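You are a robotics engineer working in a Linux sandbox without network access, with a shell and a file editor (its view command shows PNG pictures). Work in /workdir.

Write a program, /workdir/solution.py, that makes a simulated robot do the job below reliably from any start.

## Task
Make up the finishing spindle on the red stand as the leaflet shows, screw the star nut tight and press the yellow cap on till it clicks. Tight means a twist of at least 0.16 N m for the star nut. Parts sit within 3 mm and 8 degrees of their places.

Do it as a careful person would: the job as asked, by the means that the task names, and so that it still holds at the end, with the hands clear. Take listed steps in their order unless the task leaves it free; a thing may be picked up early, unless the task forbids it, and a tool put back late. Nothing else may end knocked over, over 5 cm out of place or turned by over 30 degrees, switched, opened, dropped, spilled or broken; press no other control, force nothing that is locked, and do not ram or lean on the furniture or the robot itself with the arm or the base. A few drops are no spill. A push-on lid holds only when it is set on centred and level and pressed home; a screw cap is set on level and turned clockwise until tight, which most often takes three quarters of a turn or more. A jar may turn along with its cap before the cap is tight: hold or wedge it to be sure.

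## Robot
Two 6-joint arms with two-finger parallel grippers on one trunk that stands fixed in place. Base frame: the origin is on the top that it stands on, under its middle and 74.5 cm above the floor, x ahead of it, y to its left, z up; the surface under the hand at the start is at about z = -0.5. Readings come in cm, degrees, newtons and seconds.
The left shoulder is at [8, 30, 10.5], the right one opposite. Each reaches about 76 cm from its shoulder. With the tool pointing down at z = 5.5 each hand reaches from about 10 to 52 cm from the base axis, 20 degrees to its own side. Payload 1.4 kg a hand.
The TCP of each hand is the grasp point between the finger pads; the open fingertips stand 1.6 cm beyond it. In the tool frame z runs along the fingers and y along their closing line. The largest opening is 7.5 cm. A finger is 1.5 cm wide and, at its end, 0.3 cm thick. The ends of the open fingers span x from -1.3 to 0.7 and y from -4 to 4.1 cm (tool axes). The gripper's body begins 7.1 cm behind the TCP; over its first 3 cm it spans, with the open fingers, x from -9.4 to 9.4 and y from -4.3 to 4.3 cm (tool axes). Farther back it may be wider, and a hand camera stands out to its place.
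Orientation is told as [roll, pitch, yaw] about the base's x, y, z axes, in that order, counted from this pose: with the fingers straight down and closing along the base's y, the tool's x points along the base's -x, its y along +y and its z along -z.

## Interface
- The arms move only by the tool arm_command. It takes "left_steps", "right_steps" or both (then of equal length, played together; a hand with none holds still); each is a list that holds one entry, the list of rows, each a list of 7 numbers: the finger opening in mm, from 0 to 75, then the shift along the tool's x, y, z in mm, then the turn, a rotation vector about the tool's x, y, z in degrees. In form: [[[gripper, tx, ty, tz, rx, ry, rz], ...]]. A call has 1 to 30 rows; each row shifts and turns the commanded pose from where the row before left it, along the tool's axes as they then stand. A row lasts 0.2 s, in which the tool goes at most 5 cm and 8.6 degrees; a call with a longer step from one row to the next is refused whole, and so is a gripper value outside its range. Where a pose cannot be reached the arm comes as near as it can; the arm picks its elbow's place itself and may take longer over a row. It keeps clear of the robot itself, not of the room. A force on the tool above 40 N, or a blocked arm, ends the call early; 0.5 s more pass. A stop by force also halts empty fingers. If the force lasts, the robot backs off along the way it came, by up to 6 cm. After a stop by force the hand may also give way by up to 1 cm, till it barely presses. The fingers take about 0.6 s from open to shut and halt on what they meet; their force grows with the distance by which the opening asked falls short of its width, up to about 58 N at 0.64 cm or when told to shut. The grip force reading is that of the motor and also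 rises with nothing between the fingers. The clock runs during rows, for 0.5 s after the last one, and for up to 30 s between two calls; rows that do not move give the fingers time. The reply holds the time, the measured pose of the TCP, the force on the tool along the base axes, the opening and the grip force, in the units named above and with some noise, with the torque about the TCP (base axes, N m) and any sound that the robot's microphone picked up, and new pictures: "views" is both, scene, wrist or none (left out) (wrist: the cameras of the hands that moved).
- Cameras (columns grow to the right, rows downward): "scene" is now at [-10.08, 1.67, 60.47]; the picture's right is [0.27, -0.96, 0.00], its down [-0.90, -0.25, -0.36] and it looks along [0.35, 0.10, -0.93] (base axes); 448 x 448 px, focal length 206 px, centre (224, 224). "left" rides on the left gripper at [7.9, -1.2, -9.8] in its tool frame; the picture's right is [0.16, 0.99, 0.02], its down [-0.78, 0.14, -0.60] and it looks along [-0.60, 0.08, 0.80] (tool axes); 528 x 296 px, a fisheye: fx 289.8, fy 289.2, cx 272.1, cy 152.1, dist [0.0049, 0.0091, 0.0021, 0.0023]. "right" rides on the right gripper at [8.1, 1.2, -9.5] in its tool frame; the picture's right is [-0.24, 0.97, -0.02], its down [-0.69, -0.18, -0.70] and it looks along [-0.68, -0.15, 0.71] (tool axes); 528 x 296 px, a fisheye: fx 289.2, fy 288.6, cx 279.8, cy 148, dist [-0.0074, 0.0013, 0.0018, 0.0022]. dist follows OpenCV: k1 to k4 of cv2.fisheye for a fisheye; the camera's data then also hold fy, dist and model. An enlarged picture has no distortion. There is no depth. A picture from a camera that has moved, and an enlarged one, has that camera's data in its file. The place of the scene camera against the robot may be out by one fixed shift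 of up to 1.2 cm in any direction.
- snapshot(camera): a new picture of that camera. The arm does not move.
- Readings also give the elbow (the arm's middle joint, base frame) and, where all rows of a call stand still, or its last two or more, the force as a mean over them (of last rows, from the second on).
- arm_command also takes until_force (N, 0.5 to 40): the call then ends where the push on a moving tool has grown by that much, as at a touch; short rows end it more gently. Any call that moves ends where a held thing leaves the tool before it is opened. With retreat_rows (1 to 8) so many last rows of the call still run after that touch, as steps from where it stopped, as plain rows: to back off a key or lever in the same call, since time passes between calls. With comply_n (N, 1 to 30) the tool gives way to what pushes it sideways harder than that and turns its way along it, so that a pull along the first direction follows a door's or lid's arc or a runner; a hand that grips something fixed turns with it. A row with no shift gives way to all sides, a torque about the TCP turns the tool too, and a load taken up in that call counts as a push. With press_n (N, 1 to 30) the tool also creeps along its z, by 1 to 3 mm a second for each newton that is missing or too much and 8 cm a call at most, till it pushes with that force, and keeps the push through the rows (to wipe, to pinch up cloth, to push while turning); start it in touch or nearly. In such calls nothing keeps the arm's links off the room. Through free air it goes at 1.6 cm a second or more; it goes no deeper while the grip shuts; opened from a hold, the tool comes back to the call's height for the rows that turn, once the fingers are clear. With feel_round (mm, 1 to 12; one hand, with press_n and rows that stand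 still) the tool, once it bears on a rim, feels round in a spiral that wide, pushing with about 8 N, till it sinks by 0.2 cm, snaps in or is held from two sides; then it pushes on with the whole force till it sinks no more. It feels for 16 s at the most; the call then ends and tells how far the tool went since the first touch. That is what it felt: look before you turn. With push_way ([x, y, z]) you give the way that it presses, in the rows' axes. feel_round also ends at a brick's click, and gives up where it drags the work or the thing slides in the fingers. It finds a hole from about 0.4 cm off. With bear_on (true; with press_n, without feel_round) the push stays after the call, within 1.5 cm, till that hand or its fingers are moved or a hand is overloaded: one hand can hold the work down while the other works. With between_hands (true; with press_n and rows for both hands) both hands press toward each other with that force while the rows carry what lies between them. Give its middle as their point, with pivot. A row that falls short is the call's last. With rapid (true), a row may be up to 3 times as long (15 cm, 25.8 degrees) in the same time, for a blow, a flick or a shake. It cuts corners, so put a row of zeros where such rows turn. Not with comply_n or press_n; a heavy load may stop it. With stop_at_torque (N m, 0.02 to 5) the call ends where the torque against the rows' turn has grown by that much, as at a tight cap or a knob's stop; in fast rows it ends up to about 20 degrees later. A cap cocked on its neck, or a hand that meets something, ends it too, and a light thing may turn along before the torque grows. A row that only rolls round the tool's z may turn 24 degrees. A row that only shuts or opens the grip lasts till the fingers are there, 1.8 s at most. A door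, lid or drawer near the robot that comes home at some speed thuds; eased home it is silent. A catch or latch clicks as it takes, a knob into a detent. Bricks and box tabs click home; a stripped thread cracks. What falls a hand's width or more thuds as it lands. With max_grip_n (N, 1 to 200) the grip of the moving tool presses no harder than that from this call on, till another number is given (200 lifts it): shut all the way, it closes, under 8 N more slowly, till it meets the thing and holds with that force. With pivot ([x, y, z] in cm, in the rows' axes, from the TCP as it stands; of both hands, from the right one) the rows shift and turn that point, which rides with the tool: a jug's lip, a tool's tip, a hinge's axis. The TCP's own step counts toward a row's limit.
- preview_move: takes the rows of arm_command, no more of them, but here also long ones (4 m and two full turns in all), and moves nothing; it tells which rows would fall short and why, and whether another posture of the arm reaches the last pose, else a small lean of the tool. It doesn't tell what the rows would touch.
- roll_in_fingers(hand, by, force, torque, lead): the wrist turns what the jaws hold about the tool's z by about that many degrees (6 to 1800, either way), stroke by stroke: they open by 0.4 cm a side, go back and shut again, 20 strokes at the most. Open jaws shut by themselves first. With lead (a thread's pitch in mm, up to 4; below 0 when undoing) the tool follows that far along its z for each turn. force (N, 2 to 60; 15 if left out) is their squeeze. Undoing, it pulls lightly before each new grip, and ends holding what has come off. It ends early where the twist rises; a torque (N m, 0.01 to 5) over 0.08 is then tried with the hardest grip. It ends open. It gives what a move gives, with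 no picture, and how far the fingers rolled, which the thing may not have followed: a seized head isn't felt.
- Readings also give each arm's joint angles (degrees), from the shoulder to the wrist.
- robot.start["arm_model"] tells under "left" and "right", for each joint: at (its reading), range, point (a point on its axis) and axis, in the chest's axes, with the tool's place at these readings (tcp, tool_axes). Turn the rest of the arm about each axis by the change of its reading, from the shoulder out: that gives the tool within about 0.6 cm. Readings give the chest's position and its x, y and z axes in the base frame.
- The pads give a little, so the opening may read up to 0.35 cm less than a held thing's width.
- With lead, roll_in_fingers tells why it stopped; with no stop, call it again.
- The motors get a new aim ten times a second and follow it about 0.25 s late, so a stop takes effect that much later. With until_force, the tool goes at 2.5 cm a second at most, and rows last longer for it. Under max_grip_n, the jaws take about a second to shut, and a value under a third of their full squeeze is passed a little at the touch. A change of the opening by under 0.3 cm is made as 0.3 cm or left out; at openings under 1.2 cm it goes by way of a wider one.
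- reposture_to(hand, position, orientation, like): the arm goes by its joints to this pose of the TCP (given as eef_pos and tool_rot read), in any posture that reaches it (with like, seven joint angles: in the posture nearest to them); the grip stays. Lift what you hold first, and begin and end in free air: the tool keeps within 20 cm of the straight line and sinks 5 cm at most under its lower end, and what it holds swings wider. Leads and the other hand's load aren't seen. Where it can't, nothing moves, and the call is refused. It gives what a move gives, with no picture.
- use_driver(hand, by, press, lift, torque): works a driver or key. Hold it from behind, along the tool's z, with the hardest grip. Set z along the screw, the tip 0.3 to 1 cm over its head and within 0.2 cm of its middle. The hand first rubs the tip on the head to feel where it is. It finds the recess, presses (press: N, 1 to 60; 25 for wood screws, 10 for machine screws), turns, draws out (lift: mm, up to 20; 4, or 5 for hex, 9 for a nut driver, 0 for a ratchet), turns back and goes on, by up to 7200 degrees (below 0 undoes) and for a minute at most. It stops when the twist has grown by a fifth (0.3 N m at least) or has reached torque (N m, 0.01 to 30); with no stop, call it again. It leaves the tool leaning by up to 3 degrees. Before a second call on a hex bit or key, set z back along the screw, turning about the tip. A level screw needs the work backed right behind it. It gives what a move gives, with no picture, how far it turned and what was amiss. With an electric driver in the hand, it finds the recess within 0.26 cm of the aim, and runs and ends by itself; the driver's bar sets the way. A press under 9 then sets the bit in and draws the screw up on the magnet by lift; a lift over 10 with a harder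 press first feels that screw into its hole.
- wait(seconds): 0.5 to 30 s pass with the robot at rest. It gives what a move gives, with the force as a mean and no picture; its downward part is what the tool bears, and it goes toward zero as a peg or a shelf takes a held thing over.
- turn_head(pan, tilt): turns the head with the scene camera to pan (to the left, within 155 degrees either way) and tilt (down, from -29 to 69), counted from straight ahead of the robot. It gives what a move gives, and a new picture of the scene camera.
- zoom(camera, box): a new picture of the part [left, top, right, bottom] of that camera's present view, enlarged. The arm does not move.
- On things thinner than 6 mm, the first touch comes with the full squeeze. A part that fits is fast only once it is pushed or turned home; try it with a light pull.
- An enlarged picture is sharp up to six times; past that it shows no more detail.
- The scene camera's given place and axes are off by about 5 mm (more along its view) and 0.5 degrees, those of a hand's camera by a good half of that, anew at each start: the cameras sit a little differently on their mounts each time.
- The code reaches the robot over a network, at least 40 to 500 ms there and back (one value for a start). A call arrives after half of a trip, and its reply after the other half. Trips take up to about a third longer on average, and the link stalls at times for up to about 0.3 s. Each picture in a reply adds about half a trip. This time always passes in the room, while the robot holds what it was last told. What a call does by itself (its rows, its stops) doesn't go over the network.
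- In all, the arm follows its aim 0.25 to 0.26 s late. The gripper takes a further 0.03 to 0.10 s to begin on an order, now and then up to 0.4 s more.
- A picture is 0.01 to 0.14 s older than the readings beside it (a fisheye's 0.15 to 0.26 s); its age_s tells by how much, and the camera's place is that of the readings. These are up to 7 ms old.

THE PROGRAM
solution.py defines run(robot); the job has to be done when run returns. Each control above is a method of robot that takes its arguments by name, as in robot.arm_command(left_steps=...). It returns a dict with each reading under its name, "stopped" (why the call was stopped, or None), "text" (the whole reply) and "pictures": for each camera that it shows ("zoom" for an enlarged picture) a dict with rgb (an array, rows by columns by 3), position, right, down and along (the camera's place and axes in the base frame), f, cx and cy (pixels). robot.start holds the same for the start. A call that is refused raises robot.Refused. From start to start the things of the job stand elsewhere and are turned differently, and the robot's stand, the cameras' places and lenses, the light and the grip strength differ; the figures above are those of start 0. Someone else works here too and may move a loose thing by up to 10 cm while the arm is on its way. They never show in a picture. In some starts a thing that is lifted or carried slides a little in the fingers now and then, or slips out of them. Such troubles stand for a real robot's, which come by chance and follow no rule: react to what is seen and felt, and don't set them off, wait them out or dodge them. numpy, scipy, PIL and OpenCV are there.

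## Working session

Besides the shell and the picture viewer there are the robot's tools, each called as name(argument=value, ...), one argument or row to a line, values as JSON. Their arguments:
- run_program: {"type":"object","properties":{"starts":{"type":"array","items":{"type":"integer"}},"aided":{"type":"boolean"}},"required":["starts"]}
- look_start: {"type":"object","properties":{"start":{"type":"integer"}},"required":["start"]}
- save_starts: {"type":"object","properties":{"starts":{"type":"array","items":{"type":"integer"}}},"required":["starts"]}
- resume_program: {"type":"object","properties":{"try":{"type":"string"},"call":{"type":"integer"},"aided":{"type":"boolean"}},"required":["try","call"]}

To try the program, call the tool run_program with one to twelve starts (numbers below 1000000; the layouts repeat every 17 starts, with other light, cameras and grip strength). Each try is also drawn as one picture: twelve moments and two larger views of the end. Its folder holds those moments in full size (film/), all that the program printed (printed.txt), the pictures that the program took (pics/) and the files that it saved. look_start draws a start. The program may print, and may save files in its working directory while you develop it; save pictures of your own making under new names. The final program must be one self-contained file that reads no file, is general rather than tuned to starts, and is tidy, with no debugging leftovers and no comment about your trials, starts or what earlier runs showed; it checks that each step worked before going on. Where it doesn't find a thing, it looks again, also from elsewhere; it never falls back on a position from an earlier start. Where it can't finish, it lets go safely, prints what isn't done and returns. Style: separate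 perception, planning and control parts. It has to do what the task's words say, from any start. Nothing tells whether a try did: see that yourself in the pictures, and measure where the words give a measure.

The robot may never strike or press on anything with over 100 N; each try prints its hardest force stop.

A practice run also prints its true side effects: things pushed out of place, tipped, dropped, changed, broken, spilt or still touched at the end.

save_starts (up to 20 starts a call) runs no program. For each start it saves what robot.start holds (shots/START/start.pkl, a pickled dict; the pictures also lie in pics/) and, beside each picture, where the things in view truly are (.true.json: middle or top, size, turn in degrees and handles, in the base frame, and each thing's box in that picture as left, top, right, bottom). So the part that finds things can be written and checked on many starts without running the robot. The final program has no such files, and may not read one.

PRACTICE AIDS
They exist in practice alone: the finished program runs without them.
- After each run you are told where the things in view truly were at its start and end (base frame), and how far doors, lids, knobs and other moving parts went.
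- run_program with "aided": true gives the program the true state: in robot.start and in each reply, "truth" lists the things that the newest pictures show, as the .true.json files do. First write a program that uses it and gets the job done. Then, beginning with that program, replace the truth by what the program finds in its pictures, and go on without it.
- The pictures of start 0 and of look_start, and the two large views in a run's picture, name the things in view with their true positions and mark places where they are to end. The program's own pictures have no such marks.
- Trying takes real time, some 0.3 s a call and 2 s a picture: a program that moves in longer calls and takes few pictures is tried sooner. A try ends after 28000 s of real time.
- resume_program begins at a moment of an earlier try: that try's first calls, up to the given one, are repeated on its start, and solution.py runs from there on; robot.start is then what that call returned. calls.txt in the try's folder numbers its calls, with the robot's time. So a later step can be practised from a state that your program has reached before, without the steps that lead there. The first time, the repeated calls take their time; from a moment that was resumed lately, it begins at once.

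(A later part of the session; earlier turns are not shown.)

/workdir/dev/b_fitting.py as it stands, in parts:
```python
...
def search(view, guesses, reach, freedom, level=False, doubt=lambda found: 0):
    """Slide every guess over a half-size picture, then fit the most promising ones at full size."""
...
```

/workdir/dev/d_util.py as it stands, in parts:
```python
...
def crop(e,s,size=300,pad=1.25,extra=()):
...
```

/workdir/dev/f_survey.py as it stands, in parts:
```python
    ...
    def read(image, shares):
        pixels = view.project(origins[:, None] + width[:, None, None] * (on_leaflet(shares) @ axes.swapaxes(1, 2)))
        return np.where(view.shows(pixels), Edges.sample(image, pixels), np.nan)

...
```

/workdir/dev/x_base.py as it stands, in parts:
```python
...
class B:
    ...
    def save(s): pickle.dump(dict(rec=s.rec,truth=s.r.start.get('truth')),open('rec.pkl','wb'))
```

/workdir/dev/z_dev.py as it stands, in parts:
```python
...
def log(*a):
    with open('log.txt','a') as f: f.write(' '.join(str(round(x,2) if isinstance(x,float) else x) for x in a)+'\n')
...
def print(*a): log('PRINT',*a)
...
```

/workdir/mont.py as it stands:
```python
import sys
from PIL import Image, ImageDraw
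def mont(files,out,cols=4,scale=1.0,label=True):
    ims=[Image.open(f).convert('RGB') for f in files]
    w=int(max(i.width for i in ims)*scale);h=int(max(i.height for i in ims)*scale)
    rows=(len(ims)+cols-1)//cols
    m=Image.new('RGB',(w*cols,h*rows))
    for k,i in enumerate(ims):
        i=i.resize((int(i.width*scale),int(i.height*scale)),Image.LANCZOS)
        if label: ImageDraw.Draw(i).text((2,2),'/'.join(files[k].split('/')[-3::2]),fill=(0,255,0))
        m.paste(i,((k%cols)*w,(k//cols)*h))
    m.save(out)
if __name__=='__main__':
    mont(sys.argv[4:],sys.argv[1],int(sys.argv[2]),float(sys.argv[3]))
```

View /workdir/runs/053_start533/film.png

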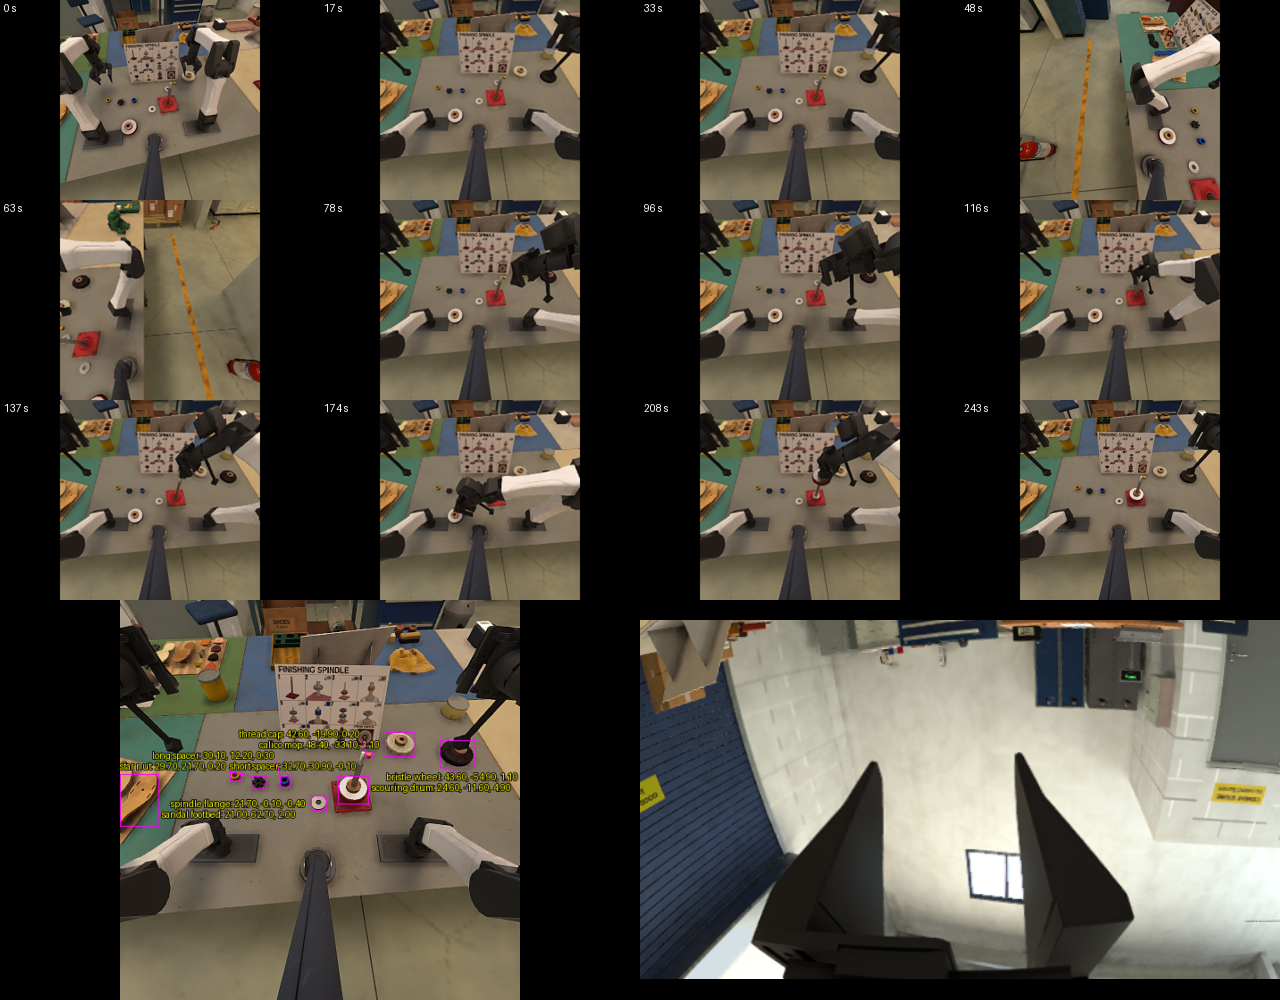

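```bash
cd /workdir && sed -n 49,82p runs/053_start533/log.txt | cut -c1-220; sed -n 45,64p runs/053_start533/calls.txt | cut -c1-200
```

```text
   close_up bristle wheel [ 44.6  -54.41  -0.48] yaw 26 like 0.67
  l swing #52 t73 [31.81 34.65 35.11] miss [-0.18  0.07 -0.17] g 7.5 lag [ 0.39 -0.32  0.76 -0.01  0.18  0.48] +-+0-+
  r swing #55 t76 [ 18.97 -16.91  27.74] miss [-0.14  0.38 -0.04] g 7.5 lag [-0.12 -0.13 -1.03  1.31  0.47 -1.01] ++-++-
    sight 33 #56 off [-1.26  0.75  0.64] lean [-0.55 -1.13] yaw 7.7 (-26.8) sup 0.58
    cal [ 25.24 -11.02  -0.4    4.78] 0.991 [-1.48  0.75  0.44 -0.14  1.12  0.59  0.02  0.04 -0.01]
  r swing #59 t81 [ 22.54 -15.43  26.04] miss [ 0.05 -0.24  0.02] g 7.5 lag [-0.81  0.56  0.72 -1.25 -1.07 -1.  ] -++---
    sight 34 #60 off [-0.09 -0.58  0.28] lean [-0.88 -0.04] yaw 4.0 (-30.8) sup 0.48
    cal [ 24.37 -11.41   0.6    4.55] 0.971 [ 0.64  0.8  -0.72  0.98  2.54  2.1   0.39  0.06  0.09]
  r swing #63 t86 [ 16.75 -10.73  26.36] miss [ 0.15 -0.15 -0.2 ] g 7.5 lag [ 0.63  0.39 -1.16  1.15  1.1   1.05] ++-+++
    sight 35 #64 off [-0.46  0.38  0.1 ] lean [ 1.23 -0.52] yaw 5.6 (-29.0) sup 0.57
    cal [ 24.08 -11.94   0.34   4.85] 0.980 [-0.73 -0.69 -0.25  1.86  1.6   0.98  0.47  0.2   0.07]
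  r swing #67 t91 [ 24.53 -19.89  26.41] miss [-0.13 -0.17 -0.09] g 7.5 lag [-0.5  -0.44  0.41 -1.42 -1.06 -1.03] --+---
    sight 36 #68 off [-0.08 -0.46 -0.04] lean [-0.81  0.59] yaw 3.1 (-31.8) sup 0.47
    cal [ 23.4  -12.15   0.75   4.25] 0.972 [ 0.47 -1.01 -0.73  2.74  2.14  2.6   0.53  0.12  0.14]
  r swing #71 t96 [ 19.15 -14.8   26.96] miss [ 0.01 -0.03  0.23] g 7.5 lag [ 0.92 -0.46  0.92  0.46  1.46  1.42] +-+0++
    sight 37 #72 off [0.02 0.08 0.03] lean [ 1.85 -0.38] yaw 5.1 (-29.1) sup 0.57
    cal [ 23.5  -12.16   0.72   4.41] 0.974 [ 0.21 -1.04 -0.7   2.67  2.05  2.3   0.53  0.13  0.16]
  r swing #74 t103 [ 31.96 -34.57  35.43] miss [-0.04  0.01  0.16] g 7.5 lag [-0.24 -0.64  1.45 -1.8  -0.6  -0.91] --+---
   best_pick False
   best_pick False
   best_pick False
   best_pick False
   best_pick False
   best_pick False
   best_pick False
   best_pick False
===== flange t103
CHECKPOINT 74
    sight 38 #75 off [0.01 0.   0.01] lean [-0.17 -0.02] yaw -0.0 (-0.0) sup 0.89
    sight 39 #75 off [ 1.41  0.02 -2.74] lean [-0.88 -0.16] yaw 0.0 (5.3) sup 0.90
   close_up flange [20.77 -0.92  0.73] yaw 60 like 0.89
    sight 40 #76 off [ 0.01 -0.    0.01] lean [-0.18  0.02] yaw -0.0 (-0.0) sup 0.58
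    sight 41 #76 off [ 2.07 -0.57 -2.66] lean [-1.07  0.08] yaw 0.0 (4.8) sup 0.59
   close_up flange [ 36.57 -14.43   0.73] yaw 60 like 0.58
45 65.7 s zoom
46 66.0 s zoom
47 66.2 s zoom
48 66.4 s zoom
49 66.7 s zoom
50 66.9 s zoom
51 68.4 s reposture_to
52 72.6 s arm_command
53 72.7 s preview_move
54 73.5 s reposture_to
55 76.5 s arm_command
56 76.6 s zoom
57 77.8 s preview_move
58 78.6 s reposture_to
59 81.0 s arm_command
60 81.0 s zoom
61 81.3 s preview_move
62 82.2 s reposture_to
63 85.6 s arm_command
64 85.7 s zoom
```

```bash
cd /workdir && sed -n 38,49p runs/053_start533/log.txt | cut -c1-160; echo; ./sl runs/053_start524 'NOTE toppled' 8 50 | grep -v "sight" | cut -c1-180 | head -60
```

```text
   close_up flange [ 38.9  -13.33  -0.49] yaw 60 like 0.57
    sight 27 #31 off [0.02 0.01 0.02] lean [-0.28  0.17] yaw 2.4 (2.4) sup 0.50
    sight 28 #31 off [ 1.56 -1.48 -1.76] lean [-0.41  0.1 ] yaw 25.9 (-4.4) sup 0.51
   close_up bristle wheel [ 44.8  -54.77  -0.48] yaw 60 like 0.50
    sight 29 #35 off [ 0.05  0.02 -0.02] lean [-0.15 -0.02] yaw 2.5 (2.5) sup 0.32
    sight 30 #35 off [ 1.07 -0.73 -2.91] lean [-6.61  9.19] yaw -2.0 (19.1) sup 0.34
   close_up bristle wheel [ 0.09  0.85 -0.5 ] yaw 60 like 0.33
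  l swing #40 t58 [26.23 12.53 35.25] miss [ 0.01 -0.51 -0.03] g 7.5 lag [-0.33  0.14 -0.65  1.32 -0.05 -0.09] -+-++0
  r swing #42 t63 [ 26.46 -12.84  34.91] miss [ 0.24  0.2  -0.37] g 7.5 lag [ 0.8   0.16 -1.    1.09 -0.68 -0.21] ++-+-+
    sight 31 #50 off [ 0.01 -0.01  0.01] lean [-0.43 -0.12] yaw 13.3 (13.3) sup 0.65
    sight 32 #50 off [ 1.59 -1.61 -1.84] lean [-0.46 -0.19] yaw 25.8 (-4.3) sup 0.68
   close_up bristle wheel [ 44.6  -54.41  -0.48] yaw 26 like 0.67

 close_up flange [21.57 10.55 -0.49] yaw 60 like 0.87
 close_up thread cap [ 12.19 -13.81 -0.5 ] yaw 0 like 0.75 PROPPED [0. 0. 1.]
NOTE toppled
 close_up star nut [34.61 25.33 -0.5 ] yaw 8 like 0.72
 close_up short spacer [84.77 59.67 -0.49] yaw 8 like 0.34 PROPPED [ 0. -0. 1.]
NOTE toppled
 close_up short spacer [15.56 -4.35 -0.47] yaw 0 like 0.62
 l swing #37 t56 [20.86 -2.13 26.28] miss [-0.22 -0.04 -0.16] g 7.5
 l swing #41 t61 [21.47 -6.75 24.23] miss [0.14 0.02 0.22] g 7.5
 l swing #45 t65 [28.32 -3.81 24.63] miss [-0.23 -0.11 -0.08] g 7.5
 l swing #49 t69 [ 19.57 -12.4 24.64] miss [ 0.05 0.15 -0.42] g 7.5
 l swing #53 t75 [25.31 -6.13 24.88] miss [-0.24 0.13 -0.1 ] g 7.5
 l swing #56 t81 [31.92 34.81 35.82] miss [-0.08 0.23 0.54] g 7.5
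 r swing #59 t87 [ 18.72 -16.87 26.74] miss [-0.33 0.61 -0.15] g 7.5
 r swing #63 t91 [ 23.23 -15.54 25.33] miss [ 0.35 -0.31 0.02] g 7.5
 r swing #67 t97 [20.52 -6.95 25.86] miss [-0.11 -0.01 0.08] g 7.5
 r swing #71 t102 [ 26.16 -18.65 25.3 ] miss [-0.01 -0.02 -0.16] g 7.5
 r swing #75 t107 [ 21.14 -13.51 25.64] miss [ 0.05 -0.05 0.09] g 7.5
 r swing #78 t113 [ 32.02 -34.54 35.14] miss [ 0.03 0.04 -0.14] g 7.5
 best_pick False
 best_pick False
 best_pick False
 best_pick False
 best_pick False
 best_pick False
 best_pick False
 best_pick False 5.57 left [ 12.82 -14.42 0.62] tilt 42.0 az -91.27
 l grip #80 t119 [31.58 34.82 35.96] miss [-0.08 0.29 0.51] g 3.79
 l swing #83 t127 [12.84 -8.82 8.86] miss [-0.11 -0.04 -0.08] g 3.79
 l move #85 t131 [ 12.5 -14.38 4.27] miss [-0.06 -0.13 0.19] g 3.79
 l move #87 t132 [ 12.55 -14.31 3.13] miss [0.01 0.04 0.09] g 3.79
```

```bash
cd /workdir && ./sl runs/053_start534 '===== bristle' 0 45 | cut -c1-200
```

```text
===== bristle wheel t336
 sight 80 #212 off [ 0. -0.01 0.01] lean [0.04 0.13] yaw 10.4 (10.4) sup 0.58
 sight 81 #212 off [ 1.25 1.62 -1.87] lean [0.15 0.15] yaw 26.4 (2.8) sup 0.62
 close_up bristle wheel [33.17 54.08 -0.56] yaw 27 like 0.61
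 best_pick True 3.98 left [33.17 54.08 -0.56] tilt 42.0 az 26.82
 best_pick False
 l grip #214 t339 [31.67 34.49 35.95] miss [-0.32 -0.15 0.68] g 5.84
 l swing #217 t344 [27.88 51.66 9.72] miss [-0.07 0.22 -0.02] g 5.84
 sight 82 #218 off [-0.89 0.13 -0.16] lean [ 0.54 -0.47] yaw 27.8 (1.0) sup 0.60
 l move #219 t347 [31.72 53.7 5.32] miss [ 0.04 -0.06 0.09] g 5.84
 sight 83 #220 off [ 0.2 -0.15 -0.09] lean [ 0.35 -0.36] yaw 27.5 (-0.1) sup 0.57
 l move #221 t349 [31.71 53.4 3.69] miss [-0.25 -0.2 -0.31] g 5.84
 l settle #227 t355 [31.95 53.68 4.03] miss [-0.01 0.08 0.03] g 5.84
 l move #228 t357 [32.12 53.83 3.56] miss [0.16 0.23 0.36] g 5.84
 l grip #229 t358 [32.21 53.73 3.55] miss [0.24 0.13 0.34] g 4.07
 l move #230 t360 [31.61 53.03 5.25] miss [-0.35 -0.57 -0.95] g 4.05
 sight 84 #231 off [-0.33 -0.15 -0.35] lean [2.37 1.53] yaw 27.7 (-0.2) sup 0.52
 sight 85 #231 off [-0.33 -0.15 -0.35] lean [2.37 1.53] yaw 27.7 (-0.2) sup 0.52
 held tilt 42.6 twist 0.0 tip [0.13 0.01 2.62] roll -0.7
 l swing #236 t373 [16.13 7.33 28.62] miss [-0.22 0.21 0.3 ] g 4.05
 sight 86 #237 off [0.03 0.11 0.03] lean [2.08 0.39] yaw -3.9 (0.6) sup 0.62
 l move #238 t375 [16.4 6.84 29.62] miss [ 0.03 -0.24 -0.18] g 4.05
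 < 239 arm_command heard: thud stopped in row 7 (left hand): the held thing left the tool
PRINT Setback: the left arm did not finish a move: stopped in row 7 (left hand): the held thing left the tool
 l grip #241 t380 [24.77 9.97 30.32] miss [-0.02 -0.02 -0. ] g 5.82
 l swing #243 t386 [31.92 34.48 35.77] miss [-0.08 -0.11 0.49] g 5.82
 sight 87 on spindle [-0.51 0.52 7.32] lean [ 0.47 -0.58] sup 0.03 like -0.16
 on_spindle bristle wheel None
 hand scan [33.03 54.03 -0.45]
 l swing #248 t392 [23.39 45.5 19.12] miss [0.39 0.39 0.39] g 7.5
 l swing #251 t397 [31.8 34.71 35.1 ] miss [-0.2 0.13 -0.18] g 7.5
 hand scan [33.03 54.03 -0.45]
 l swing #269 t416 [26.35 12.79 35.16] miss [ 0.13 -0.24 -0.12] g 7.5
 r swing #271 t421 [ 26.44 -12.87 34.72] miss [ 0.22 0.16 -0.56] g 7.5
 l swing #290 t444 [24.85 48.45 35.28] miss [ 0.18 -0.22 -0. ] g 7.5
 r swing #292 t451 [ 24.66 -48.75 35.15] miss [-0. -0.08 -0.13] g 7.5
 hand scan [42.19 15.27 -0.46]
 l swing #312 t473 [29.73 20.25 19.03] miss [-0.04 -0.07 0.32] g 7.5
 l swing #315 t478 [31.91 35.09 35.23] miss [-0.08 0.51 -0.05] g 7.5
 hand scan [42.19 15.27 -0.46]
 r swing #317 t483 [ 32.05 -34.35 35.09] miss [ 0.05 0.24 -0.18] g 7.5
 hand scan [14. 46. -0.46]
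 l swing #320 t489 [12.69 47.28 12.81] miss [ 0.58 -0.12 0.02] g 7.5
 l swing #323 t496 [31.92 35.08 34.81] miss [-0.07 0.49 -0.46] g 7.5
 hand scan [14. 46. -0.46]
 hand scan [ 14. -46. -0.46]
```

View /workdir/runs/053_start534/film.png

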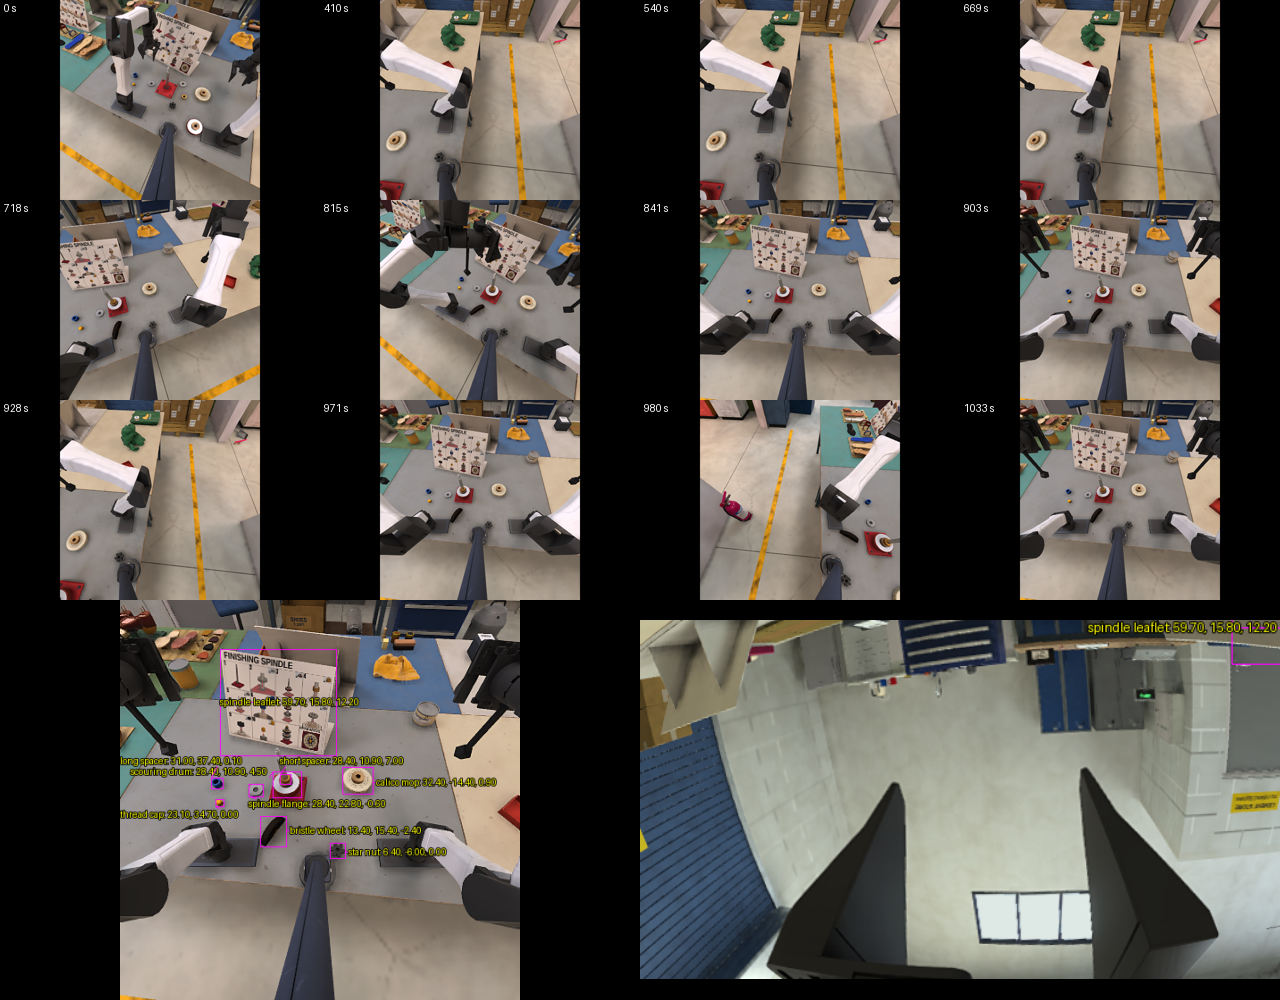

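```bash
cd /workdir && grep -n -B5 "close_up thread cap" runs/053_start524/log.txt | cut -c1-160 | head -30; grep -n -A22 "l grip #80" runs/053_start524/log.txt | cut -c1-130 | head -30
```

```text
24-   close_up flange [21.57 10.55 -0.49] yaw 60 like 0.87
25-    sight 16 #24 off [ 0.1  -0.08 -0.  ] lean [0.03 0.02] yaw 0.0 (0.0) sup 0.88
26-    sight 17 #24 off [ 0.84 -0.57 -2.47] lean [0.24 0.45] yaw -0.0 (2.3) sup 0.88
27-    sight 18 #24 off [-0.07 -0.01  0.  ] lean [ 0.03 -0.02] yaw 156.6 (-11.4) sup 0.46
28-    sight 19 #24 off [-0.03  0.   -0.  ] lean [0.02 0.02] yaw 0.0 (0.0) sup 0.75
29:   close_up thread cap [ 12.19 -13.81  -0.5 ] yaw 0 like 0.75 PROPPED [0. 0. 1.]
--
741-CHECKPOINT 666
742-    sight 168 #667 off [2.26 0.92 0.  ] lean [0. 0.] yaw -0.0 (-0.0) sup 0.25
743-    sight 169 #667 off [ 1.63  0.67 -0.27] lean [-22.83 -14.58] yaw -3.4 (-1.5) sup 0.48
744-    sight 170 #667 off [2.67 1.31 0.  ] lean [-0.    0.01] yaw 118.6 (-49.4) sup 0.42
745-    sight 171 #667 off [2.07 0.79 0.  ] lean [-0.  0.] yaw -0.0 (-0.0) sup 0.22
746:   close_up thread cap [18.01 16.96 -0.03] yaw 23 like 0.48
747-    sight 172 #669 off [ 0.23 -0.06  0.  ] lean [-0.   -0.02] yaw -0.0 (-0.0) sup 0.41
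748-    sight 173 #669 off [ 0.4   0.72 -1.46] lean [ 10.82 -11.86] yaw 0.8 (2.8) sup 0.49
749-    sight 174 #669 off [0.63 0.07 0.  ] lean [-0.  0.] yaw -71.4 (120.6) sup 0.46
750-    sight 175 #669 off [ 0.08 -0.17  0.  ] lean [-0.01 -0.02] yaw -0.0 (-0.0) sup 0.42
751:   close_up thread cap [20.94 18.15 -0.03] yaw 0 like 0.49
--
757-  r swing #683 t1173 [ 32.02 -35.07  35.25] miss [ 0.02 -0.49 -0.03] g 7.5 lag [-0.18 -0.71  1.07 -1.65 -0.43  0.42] --+-++ F [1.4, 3.4, 4.2] M [-0.03, 0.15
758-    sight 176 #690 off [-0.43 -0.09  0.  ] lean [ 0.03 -0.01] yaw 0.0 (0.0) sup 0.41
759-    sight 177 #690 off [ 0.94  0.56 -0.67] lean [-20.51 -13.52] yaw -2.6 (-0.6) sup 0.48
760-    sight 178 #690 off [-0.55 -0.11 -0.  ] lean [0. 0.] yaw 19.3 (-148.7) sup 0.46
761-    sight 179 #690 off [-0.58 -0.19  0.  ] lean [ 0.03 -0.03] yaw 0.0 (0.0) sup 0.41
762:   close_up thread cap [21.55 18.18 -0.03] yaw 48 like 0.48 PROPPED [ 0. -0.  1.]
763-NOTE toppled
764-    sight 180 #691 off [2.4  1.32 0.  ] lean [-0.  0.] yaw 0.0 (0.0) sup 0.19
765-    sight 181 #691 off [ 0.9   1.05 -1.88] lean [31.7  -8.14] yaw 2.3 (4.4) sup 0.30
766-    sight 182 #691 off [-0.11 -0.35  0.  ] lean [-0.   -0.01] yaw 87.2 (-80.8) sup 0.20
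767-    sight 183 #691 off [1.94 1.02 0.  ] lean [-0.  0.] yaw 0.0 (0.0) sup 0.15
85:  l grip #80 t119 [31.58 34.82 35.96] miss [-0.08  0.29  0.51] g 3.79 lag [ 0.31 -0.3   0.61 -1.06 -0.49 -0.67] +-+---
86-  l swing #83 t127 [12.84 -8.82  8.86] miss [-0.11 -0.04 -0.08] g 3.79 lag [-0.39  1.01  0.73 -1.11  1.17  0.86] -++-++
87-    sight 40 #84 off [-0.3  -0.51 -0.36] lean [0.77 1.12] yaw -0.1 (-0.1) sup 0.61
88-  l move #85 t131 [ 12.5  -14.38   4.27] miss [-0.06 -0.13  0.19] g 3.79 lag [-0.47  1.09 -1.01 -1.08 -0.88 -0.65] -+----
89-    sight 41 #86 off [-0.01 -0.1   0.17] lean [0.58 1.36] yaw -0.0 (0.1) sup 0.54
90-  l move #87 t132 [ 12.55 -14.31   3.13] miss [0.01 0.04 0.09] g 3.79 lag [-0.64  1.23  0.74 -1.23 -1.29 -0.6 ] -++--0
91-  l settle #87 t132 [ 12.55 -14.31   3.13] miss [0.01 0.04 0.09] g 3.79 lag [-0.64  1.23  0.74 -1.23 -1.29 -0.6 ] -++--0
92-  l move #88 t134 [ 12.5  -14.35   2.42] miss [-0.04 -0.01  0.18] g 3.79 lag [-0.58  1.37  1.11 -1.88 -1.25 -0.59] -++-00
93-  l grip #89 t136 [ 12.46 -14.57   2.4 ] miss [-0.08 -0.22  0.16] g 1.95 lag [-0.45  1.31  0.65 -0.52 -1.12 -0.47] -++-00
94-  l move #90 t137 [ 12.46 -14.21   4.31] miss [-0.08  0.14 -0.93] g 1.95 lag [-0.5  -1.57 -1.17  1.14 -1.04 -0.48] ---+00
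95-   set_down thread cap [18.   17.    0.63]
96-  l swing #95 t152 [18.63 17.35  7.24] miss [-0.04  0.07 -0.42] g 1.95 lag [ 0.35 -0.58  0.81  1.12  1.14 -0.94] +++++-
97-  l move #96 t155 [18.84 17.24  2.93] miss [ 0.16 -0.04  0.27] g 1.95 lag [ 0.24  0.87  0.58 -0.96  1.08 -0.89] 0++-00
98-  l grip #97 t156 [18.85 17.22  2.88] miss [ 0.17 -0.06  0.22] g 3.85 lag [ 0.22  0.82  0.51 -0.78  1.   -0.87] 0++-00
99-  l move #98 t158 [18.75 17.23  7.74] miss [ 0.08 -0.05  0.09] g 3.85 lag [ 0.29 -1.2  -1.13  1.22  1.   -0.8 ] 0--+0-
100-===== flange t158
101-CHECKPOINT 98
102-  l swing #100 t164 [31.65 34.46 35.63] miss [-0.34 -0.12  0.34] g 3.85 lag [ 0.83 -0.43 -1.08 -1.29 -0.67  1.13] +----+
103-    sight 42 #101 off [-0.   -0.01  0.01] lean [ 0.   -0.01] yaw -0.0 (-0.0) sup 0.88
104-    sight 43 #101 off [ 1.36 -0.75 -1.9 ] lean [ 0.47 -0.28] yaw 0.0 (3.1) sup 0.88
105-   close_up flange [ 36.19 -25.     0.63] yaw 60 like 0.88
106-    sight 44 #102 off [ 0.   -0.01  0.01] lean [-0.02 -0.01] yaw 0.0 (0.0) sup 0.87
107-    sight 45 #102 off [ 1.19  0.41 -2.41] lean [0.19 0.01] yaw -0.4 (3.6) sup 0.87
```

```bash
cd /workdir && python mont.py pics/m524.png 4 0.6 runs/053_start524/s016.jpg runs/053_start524/s019.jpg runs/053_start524/s040.jpg runs/053_start524/s041.jpg runs/053_start524/s170.jpg runs/053_start524/s174.jpg runs/053_start524/s178.jpg runs/053_start524/s179.jpg; cat dev/c_shapes.py
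```

```text
def ring_shape(radius, height):
    shape = Shape().barrel(radius, 0, radius, height, 4)
    return shape.circle(radius, 0, 48).circle(radius, height, 48).circle(1.0, 0, 28).circle(1.0, height, 28)


def wheel_shape(radius, face):
    shape = Shape().barrel(radius, 0.3, radius, 1.9, 6).barrel(radius, 1.9, face, 2.2).barrel(2.39, 2.2, 2.39, 3.8, 8)
    shape.circle(radius, 0.3, 64).circle(radius, 1.9, 64).circle(face, 2.22, 64)
    return shape.circle(2.39, 2.2, 48).circle(2.39, 3.8, 64).loop(polygon(1.01, 6), 3.8, 6)


def nut_shape():
    shape = Shape().barrel(1.3, 0, 1.3, 2.0).circle(1.3, 0, 32).circle(0.6, 0, 20).circle(0.6, 2.0, 20)
    for angle in range(0, 360, 60):
        at, arc = 1.73 * heading(angle)[:2], (angle - 105, angle + 105)
        shape.barrel(0.64, 0.7, 0.64, 2.0, 4, at).circle(0.64, 2.0, 10, at, arc).circle(0.64, 0.7, 10, at, arc)
    return shape


def cap_shape():
    shape = Shape().barrel(1.095, 0, 1.095, 1.6, 8).barrel(1.095, 1.6, 0.7, 2.0)
    return shape.circle(0.6, 0, 20).circle(1.095, 0, 32).circle(1.095, 1.6, 32).circle(0.7, 2.0, 24)


def shaft_shape(length):
    """The six-sided shaft with its thread. The origin is the tip."""
    wide, narrow = polygon(0.985, 6), polygon(0.64, 6)
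    shape = Shape().block(wide, -length, wide, -3.93, 24).loop(wide, -3.93, 5).block(wide, -3.93, narrow, -3.44, 4)
    shape.barrel(0.59, -3.44, 0.59, -0.2, 20).barrel(0.59, -0.2, 0.5, 0)
    return shape.circle(0.59, -3.44, 24).circle(0.59, -0.2, 24).circle(0.5, 0, 32)


def stand_shape():
    wide, top = polygon(6.5 * 2 ** 0.5, 4, 45), polygon(6.1 * 2 ** 0.5, 4, 45)
    shape = Shape().block(wide, 0.4, wide, 0.95).block(wide, 0.95, top, 1.4)
    shape.loop(wide, 0.5, 16).loop(wide, 0.95, 16).loop(top, 1.4, 16)
    for at in polygon(5 * 2 ** 0.5, 4, 45):
        bolt = polygon(0.7, 6, 30, at)
        shape.block(bolt, 1.4, bolt, 1.85).loop(bolt, 1.4, 2).loop(bolt, 1.85, 2)
    shape.barrel(4.0, 1.4, 2.6, 2.6).circle(4.0, 1.4, 32).circle(2.6, 2.6, 32)
    shape.barrel(1.8, 2.6, 1.8, COLLAR).circle(1.8, 2.6, 32).circle(1.8, COLLAR, 32)
    return shape.add(shaft_shape(TIP - COLLAR), TIP)


def spindle_shape(stack):
    """The upper end of the spindle with what of the stack reaches up to it. The origin is the tip."""
    shape, z = shaft_shape(12), COLLAR - TIP
    for kind in stack:
        if z > -11:
            shape.add(kind.shape, z)
        z += kind.height
    return shape


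def fingers_shape(opening):
    """The outline of both fingers as the hand's camera sees it, in the tool frame."""
    corners = np.array([[0.59, 2.03, -4.19], [0.59, 0.77, -1.2], [0.58, 0.56, 0.02], [0.59, 0.28, 1.55],
                        [0.52, 0.02, 1.58], [-0.59, 0.0, 1.47], [-3.1, 0.09, -1.28]]) + [0, opening / 2, 0]
    shape = Shape()
    for finger in (corners, corners * [1, -1, 1]):
        for a, b, count in zip(finger, finger[1:], (14, 10, 10, 4, 8, 14)):
            shape.line(a, b, count)
    return shape


def leaflet_shape():
    """The leaflet's border and the lines between its panels, one unit wide, from the middle of its lower edge."""
    shape = Shape().loop(on_leaflet(np.array([[0, 0], [1, 0], [1, 1], [0, 1]]))[:, :2], 0, 40)
    for across in PANEL_COLUMNS[1:-1]:
        shape.line(*on_leaflet(np.array([[across, PANEL_ROWS[0]], [across, PANEL_ROWS[-1]]])), 20)
    for down in PANEL_ROWS[:-1]:
        shape.line(*on_leaflet(np.array([[PANEL_COLUMNS[0], down], [PANEL_COLUMNS[-1], down]])), 20)
    return shape


def on_leaflet(shares):
    """Points in the leaflet's frame for shares of the page's width and height, counted from its upper left corner."""
    return np.stack([shares[..., 0] - 0.5, 1 - shares[..., 1], 0 * shares[..., 0]], -1) * LEAFLET_SIZE


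@dataclass(frozen=True, eq=False)
class Kind:
    """A kind of part at nominal size, with its origin in the middle of its underside.

    At face (radius, height) it has its colour, relative to the mat's grey.
    It is gripped across grip_radius, with the fingers' lowest corner at fingertip, best with them leaning by tilt.
    If it is not round, such grips repeat with a period (degrees).
    A toppled kind is the upright one, turned over by tumble.
    """

    name: str
    shape: Shape
    radius: float
    height: float
    face: tuple
    colour: tuple
    grip_radius: float
    fingertip: tuple
    tilt: float = 36
    period: int = 0
    force: float = 45
    upright: "Kind" = None
    tumble: int = 0

    @property
    def role(self):
        return self.upright or self

    def toppled(self, tumble):
        """The kind on its side (90), with its top towards x, or upside down (180)."""
        lying, R = tumble == 90, turn(1, tumble) @ turn(2, 30)
        height = 2 * self.grip_radius if lying else self.height
        shape = ToppledShape(self.shape, Pose((height * UP - self.height * R[:, 2]) / 2, R))
        return replace(self, shape=shape, height=height, grip_radius=self.radius, fingertip=(0, 0, height / 2 - 0.7),
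                       radius=np.hypot(self.radius, lying * self.height / 2), period=180 if lying else self.period,
                       face=(0.6, 0.85 * height) if lying else (0.9, height), upright=self, tumble=tumble)

    def guesses(self, place, scale):
        """The part at a place, turned in all the ways that make it look different."""
        yaws = range(0, 360, 24) if self.tumble == 90 else range(0, 60, 10) if self.role is NUT else (0,)
        return [Sighting(self.shape, Pose(place, turn(2, yaw)), scale) for yaw in yaws]


COLLAR, SHOULDER, TIP = 3.0, 19.4, 23.03
FLANGE = Kind("flange", ring_shape(2.59, 0.8), radius=2.6, height=0.8, face=(1.8, 0.8),
              colour=(1.4, 1.4, 1.4), grip_radius=2.6, fingertip=(-0.15, 0, 0.05))
SHORT_SPACER = Kind("short spacer", ring_shape(1.69, 1.4), radius=1.7, height=1.4, face=(1.35, 1.4),
                    colour=(1.5, 1.25, 0.55), grip_radius=1.7, fingertip=(-0.2, 0, 0.1))
LONG_SPACER = Kind("long spacer", ring_shape(1.69, 2.2), radius=1.7, height=2.2, face=(1.35, 2.2),
                   colour=(0.4, 0.65, 1.3), grip_radius=1.7, fingertip=(-0.2, 0, 0.5))
DRUM = Kind("scouring drum", wheel_shape(5.0, 4.6), radius=5.0, height=3.8, face=(3.9, 2.2),
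            colour=(1.6, 1.6, 1.7), grip_radius=2.1, fingertip=(-0.2, 0, 2.35), period=60)
BRISTLE = Kind("bristle wheel", wheel_shape(5.95, 5.7), radius=6.0, height=3.8, face=(4.6, 2.2),
               colour=(0.3, 0.25, 0.25), grip_radius=2.1, fingertip=(-0.2, 0, 2.35), period=60)
MOP = Kind("calico mop", wheel_shape(5.63, 5.3), radius=5.6, height=3.8, face=(4.3, 2.2),
           colour=(1.5, 1.5, 1.35), grip_radius=2.1, fingertip=(-0.2, 0, 2.35), period=60)
NUT = Kind("star nut", nut_shape(), radius=2.4, height=2.0, face=(1.1, 2.0),
           colour=(0.33, 0.33, 0.35), grip_radius=2.1, fingertip=(0.0, 0, 0.2), tilt=32, period=60)
CAP = Kind("thread cap", cap_shape(), radius=1.1, height=2.0, face=(0.5, 2.0),
           colour=(1.55, 1.3, 0.4), grip_radius=1.1, fingertip=(-0.2, 0, 0.35), tilt=26, force=15)
WHEELS = (DRUM, BRISTLE, MOP)
TOPPLED = [kind.toppled(90) for kind in (SHORT_SPACER, LONG_SPACER, CAP, NUT)] + [CAP.toppled(180), NUT.toppled(180)]
STAND, BORE = stand_shape(), Shape().loop(polygon(1.01, 6), 3.8, 8)
LEAFLET_SIZE = np.array([1.0, 0.714, 0.0])
LEAFLET_SLOPE = 60.0
PANEL_COLUMNS, PANEL_ROWS = np.linspace(0.02, 0.98, 5), np.linspace(0.1, 0.98, 4)
LEAFLET = leaflet_shape()
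```

View /workdir/pics/m524.png

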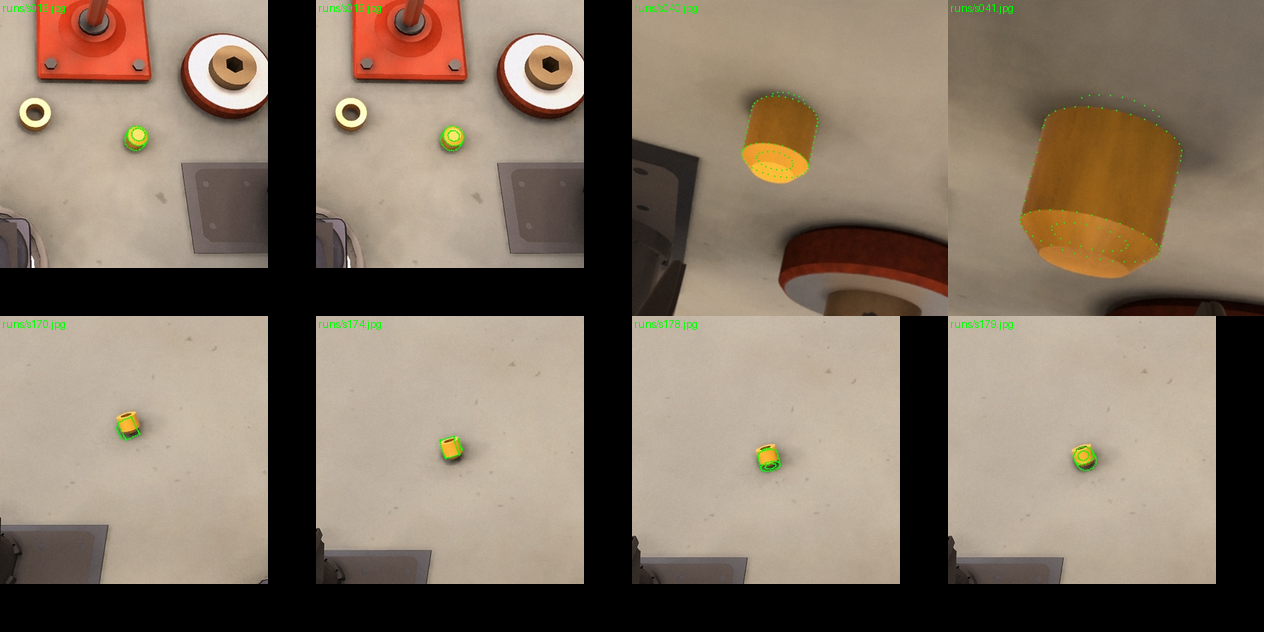

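```bash
cd /workdir && ls runs | sed 's/_start.*//' | uniq -c | tr '\n' ' '; du -sh runs; df -h . | tail -1; cat > slips.py <<'EOF'
import glob,re,sys
for d in sorted(glob.glob('runs/0*_start*')):
    n=int(d[5:8])
    if n<int(sys.argv[1]): continue
    try: L=open(d+'/log.txt').read().split('\n')
    except: continue
    kind=None
    for i,l in enumerate(L):
        if l.startswith('====='): kind=l[6:].rsplit(' t',1)[0]
        if l.startswith('    <') and 'left the tool' in l:
            nxt=next((x for x in L[i:i+6] if re.match(r'  [lr] ',x)),'')
            m=re.search(r't(\d+) \[(.*?)\]',nxt)
            after=next((x for x in L[i:i+150] if 'close_up' in x and float(x.split('like ')[1][:4])>0.52),'-')
            print(d[5:],kind,'at',m and m.group(2),'|',after.strip()[9:], '| DONE' if 'is made up' in ''.join(L[-3:]) else '')
EOF
python slips.py 25 | cut -c1-170 | head -60
```

```text
      1 002       1 003       1 004       1 006       2 007      12 008       8 009       1 010       3 011       1 012       1 013       1 014       1 015       1 016       1 017       1 018       1 019       1 020       2 021       2 022       2 023       1 024       1 025       1 026       1 027       1 028       1 029       1 030       4 031       1 032       6 033       1 034      11 035       1 036      12 037       8 038       7 039       1 040       1 041       1 042       1 043       1 044       1 045      12 046       1 047       6 048      12 049       2 050       1 051       1 052      12 053 8.4G	runs
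/dev/vda        252G  9.8G   72G  13% /
025_start14 None at None |  
031_start16 bristle wheel at 31.84 34.48 36.22 | bristle wheel [38.38 18.21 -0.56] yaw 24 like 0.73 
035_start105 bristle wheel at 20.04 13.31 27.99 |  
035_start114 scouring drum at 36.91 -9.78 16.35 | scouring drum [ 38.66 -15.5   -0.02] yaw 34 like 0.87 | DONE
035_start114 calico mop at  41.8  -41.4    5.86 | calico mop [ 41.95 -41.25   0.06] yaw 13 like 0.74 | DONE
035_start114 calico mop at  44.19 -27.62  15.78 | calico mop [ 43.94 -34.14   0.04] yaw 24 like 0.77 | DONE
037_start110 calico mop at 18.04 -4.95 29.79 |  
037_start117 flange at  35.12 -12.73  11.21 | flange [ 29.82 -12.62  -0.43] yaw 60 like 0.89 | DONE
037_start117 flange at  34.35 -16.69  14.39 | flange [ 35.8  -16.22  -0.7 ] yaw 0 like 0.87 | DONE
037_start117 star nut at 38.76 44.51 12.58 | star nut [36.33 56.39 -0.77] yaw 6 like 0.72 | DONE
037_start205 bristle wheel at  30.25 -43.29   9.76 | bristle wheel [ 28.21 -45.39  -0.04] yaw 25 like 0.64 | DONE
038_start302 flange at  21.07 -13.9   20.36 | scouring drum [ 31.16 -28.01   1.79] yaw 42 like 0.84 
038_start304 scouring drum at  21.29 -22.93  11.45 | scouring drum [ 20.47 -22.52  -0.61] yaw 59 like 0.90 
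038_start304 bristle wheel at 23.13  9.91  7.95 | bristle wheel [23.67  8.54  0.34] yaw 23 like 0.69 PROPPED [-0.02  0.2   0.98] 
038_start305 flange at  27.89 -18.54  19.33 | flange [ 43.58 -19.14  -0.45] yaw 0 like 0.83 
045_start309 star nut at 26.37 11.33 21.26 | thread cap [35.35 39.61 -0.26] yaw 17 like 0.73 PROPPED [-0. -0.  1.] | DONE
046_start413 flange at 26.79 -9.85 18.51 | scouring drum [ 17.58 -17.67   0.56] yaw 56 like 0.89 | DONE
046_start419 star nut at 29.88 17.44 13.71 | star nut [34.69 22.65 -0.58] yaw 48 like 0.62 | DONE
048_start408 calico mop at -14.18   0.28   7.3  | flange [41.1   3.3  -0.12] yaw 0 like 0.88 
048_start416 bristle wheel at 30.61 19.53 17.75 | bristle wheel [30.83 22.47  0.18] yaw 13 like 0.69 
048_start416 bristle wheel at 28.61 20.79  9.64 | bristle wheel [30.4  21.14  0.11] yaw 12 like 0.69 
050_start512 calico mop at 29.34 -9.01 33.11 | calico mop [28.38 -3.38 -0.07] yaw 44 like 0.75 | DONE
053_start523 star nut at 22.87  1.57 23.02 | star nut [37.99 12.88  0.  ] yaw 21 like 0.72 | DONE
053_start526 star nut at 44.49  4.89  3.57 | star nut [44.66  4.77 -0.37] yaw 38 like 0.74 | DONE
053_start527 bristle wheel at 64.11 27.6  12.26 | bristle wheel [66.52 26.95 -0.23] yaw 40 like 0.76 
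053_start527 star nut at 30.65  3.15  4.51 | star nut [31.8   6.15 -0.21] yaw 24 like 0.74 
053_start529 star nut at  37.1  -12.44  12.73 | star nut [34.11 -5.87 -0.14] yaw 15 like 0.73 PROPPED [-0. -0.  1.] | DONE
053_start534 bristle wheel at 24.77  9.97 30.32 |  
```

```bash
cd /workdir && python - <<'EOF'
from PIL import Image
ims=[Image.open(f'runs/{d}/film.png').crop((120,600,520,1000)).resize((600,600)) for d in ('035_start105','037_start110','049_start510','049_start512')]
o=Image.new('RGB',(1200,1200))
for i,m in enumerate(ims): o.paste(m,(i%2*600,i//2*600))
o.save('pics/ends.png')
EOF
for d in 035_start105 037_start110 050_start512; do ./sl runs/$d 'left the tool' 9 2 | grep -v sight | cut -c1-140; done
```

```text
 r move #234 t360 [ 37.05 -11.33 4.15] miss [-0.01 -0.11 0.02] g 5.78
 r settle #234 t360 [ 37.05 -11.33 4.15] miss [-0.01 -0.11 0.02] g 5.78
 r move #235 t361 [ 37.23 -11.15 3.48] miss [0.17 0.07 0.15] g 5.78
 r grip #236 t363 [ 37.23 -11.18 3.44] miss [0.18 0.04 0.11] g 4.03
 r move #237 t364 [ 36.67 -11.67 5.48] miss [-0.38 -0.46 -0.85] g 4.03
 held tilt 42.4 twist 0.0 tip [ 0.01 -0.03 2.32] roll -0.0
 r swing #242 t374 [13.7 15.49 27.85] miss [ 0.14 -0.1 -0.18] g 3.98
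 < 244 arm_command heard: thud stopped in row 5 (right hand): the held thing left the tool
PRINT Setback: the right arm did not finish a move: stopped in row 5 (right hand): the held thing left the tool
 r grip #246 t380 [20.04 13.31 27.99] miss [ 0. 0.01 -0.01] g 5.73
 r move #304 t471 [ 30.5 -35.93 6.23] miss [0.38 0.22 0.38] g 5.99
 r move #306 t472 [ 30.2 -36.03 4.78] miss [0.1 0.13 0.04] g 5.99
 r settle #308 t474 [ 30. -36.21 4.69] miss [-0.09 -0.05 -0.06] g 5.99
 r move #309 t476 [ 30.16 -36.16 3.97] miss [0.07 0. 0.02] g 5.99
 r grip #310 t478 [ 30.16 -36.17 3.97] miss [ 0.07 -0.01 0.02] g 4.2
 r move #311 t479 [ 29.45 -36.06 6.44] miss [-0.65 0.1 -0.5 ] g 4.2
 held tilt 42.0 twist 0.0 tip [-0.17 -0.02 2.31] roll 0.9
 < 317 arm_command stopped in row 7 (right hand): the held thing left the tool
PRINT Setback: the right arm did not finish a move: stopped in row 7 (right hand): the held thing left the tool
 r grip #319 t494 [18.04 -4.95 29.79] miss [ 0.02 -0.01 -0. ] g 5.99
 r move #279 t415 [37.51 19.22 4.14] miss [-0.08 -0.15 -0.25] g 5.94
 r settle #280 t416 [37.69 19.43 4.51] miss [0.11 0.05 0.12] g 5.94
 r move #281 t418 [37.57 19.49 3.97] miss [-0.02 0.12 0.38] g 5.94
 r grip #282 t419 [37.59 19.5 3.92] miss [0. 0.13 0.33] g 4.2
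 r move #283 t421 [37.18 18.85 4.69] miss [-0.4 -0.52 -1.9 ] g 4.2
 held tilt 45.9 twist 0.0 tip [-0.11 -0.03 2.68] roll -0.8
 < 288 arm_command heard: thud stopped in row 25 (right hand): the held thing left the tool
PRINT Setback: the right arm did not finish a move: stopped in row 25 (right hand): the held thing left the tool
 r grip #290 t432 [29.34 -9.01 33.11] miss [ 0.02 -0.02 0. ] g 6.01
```

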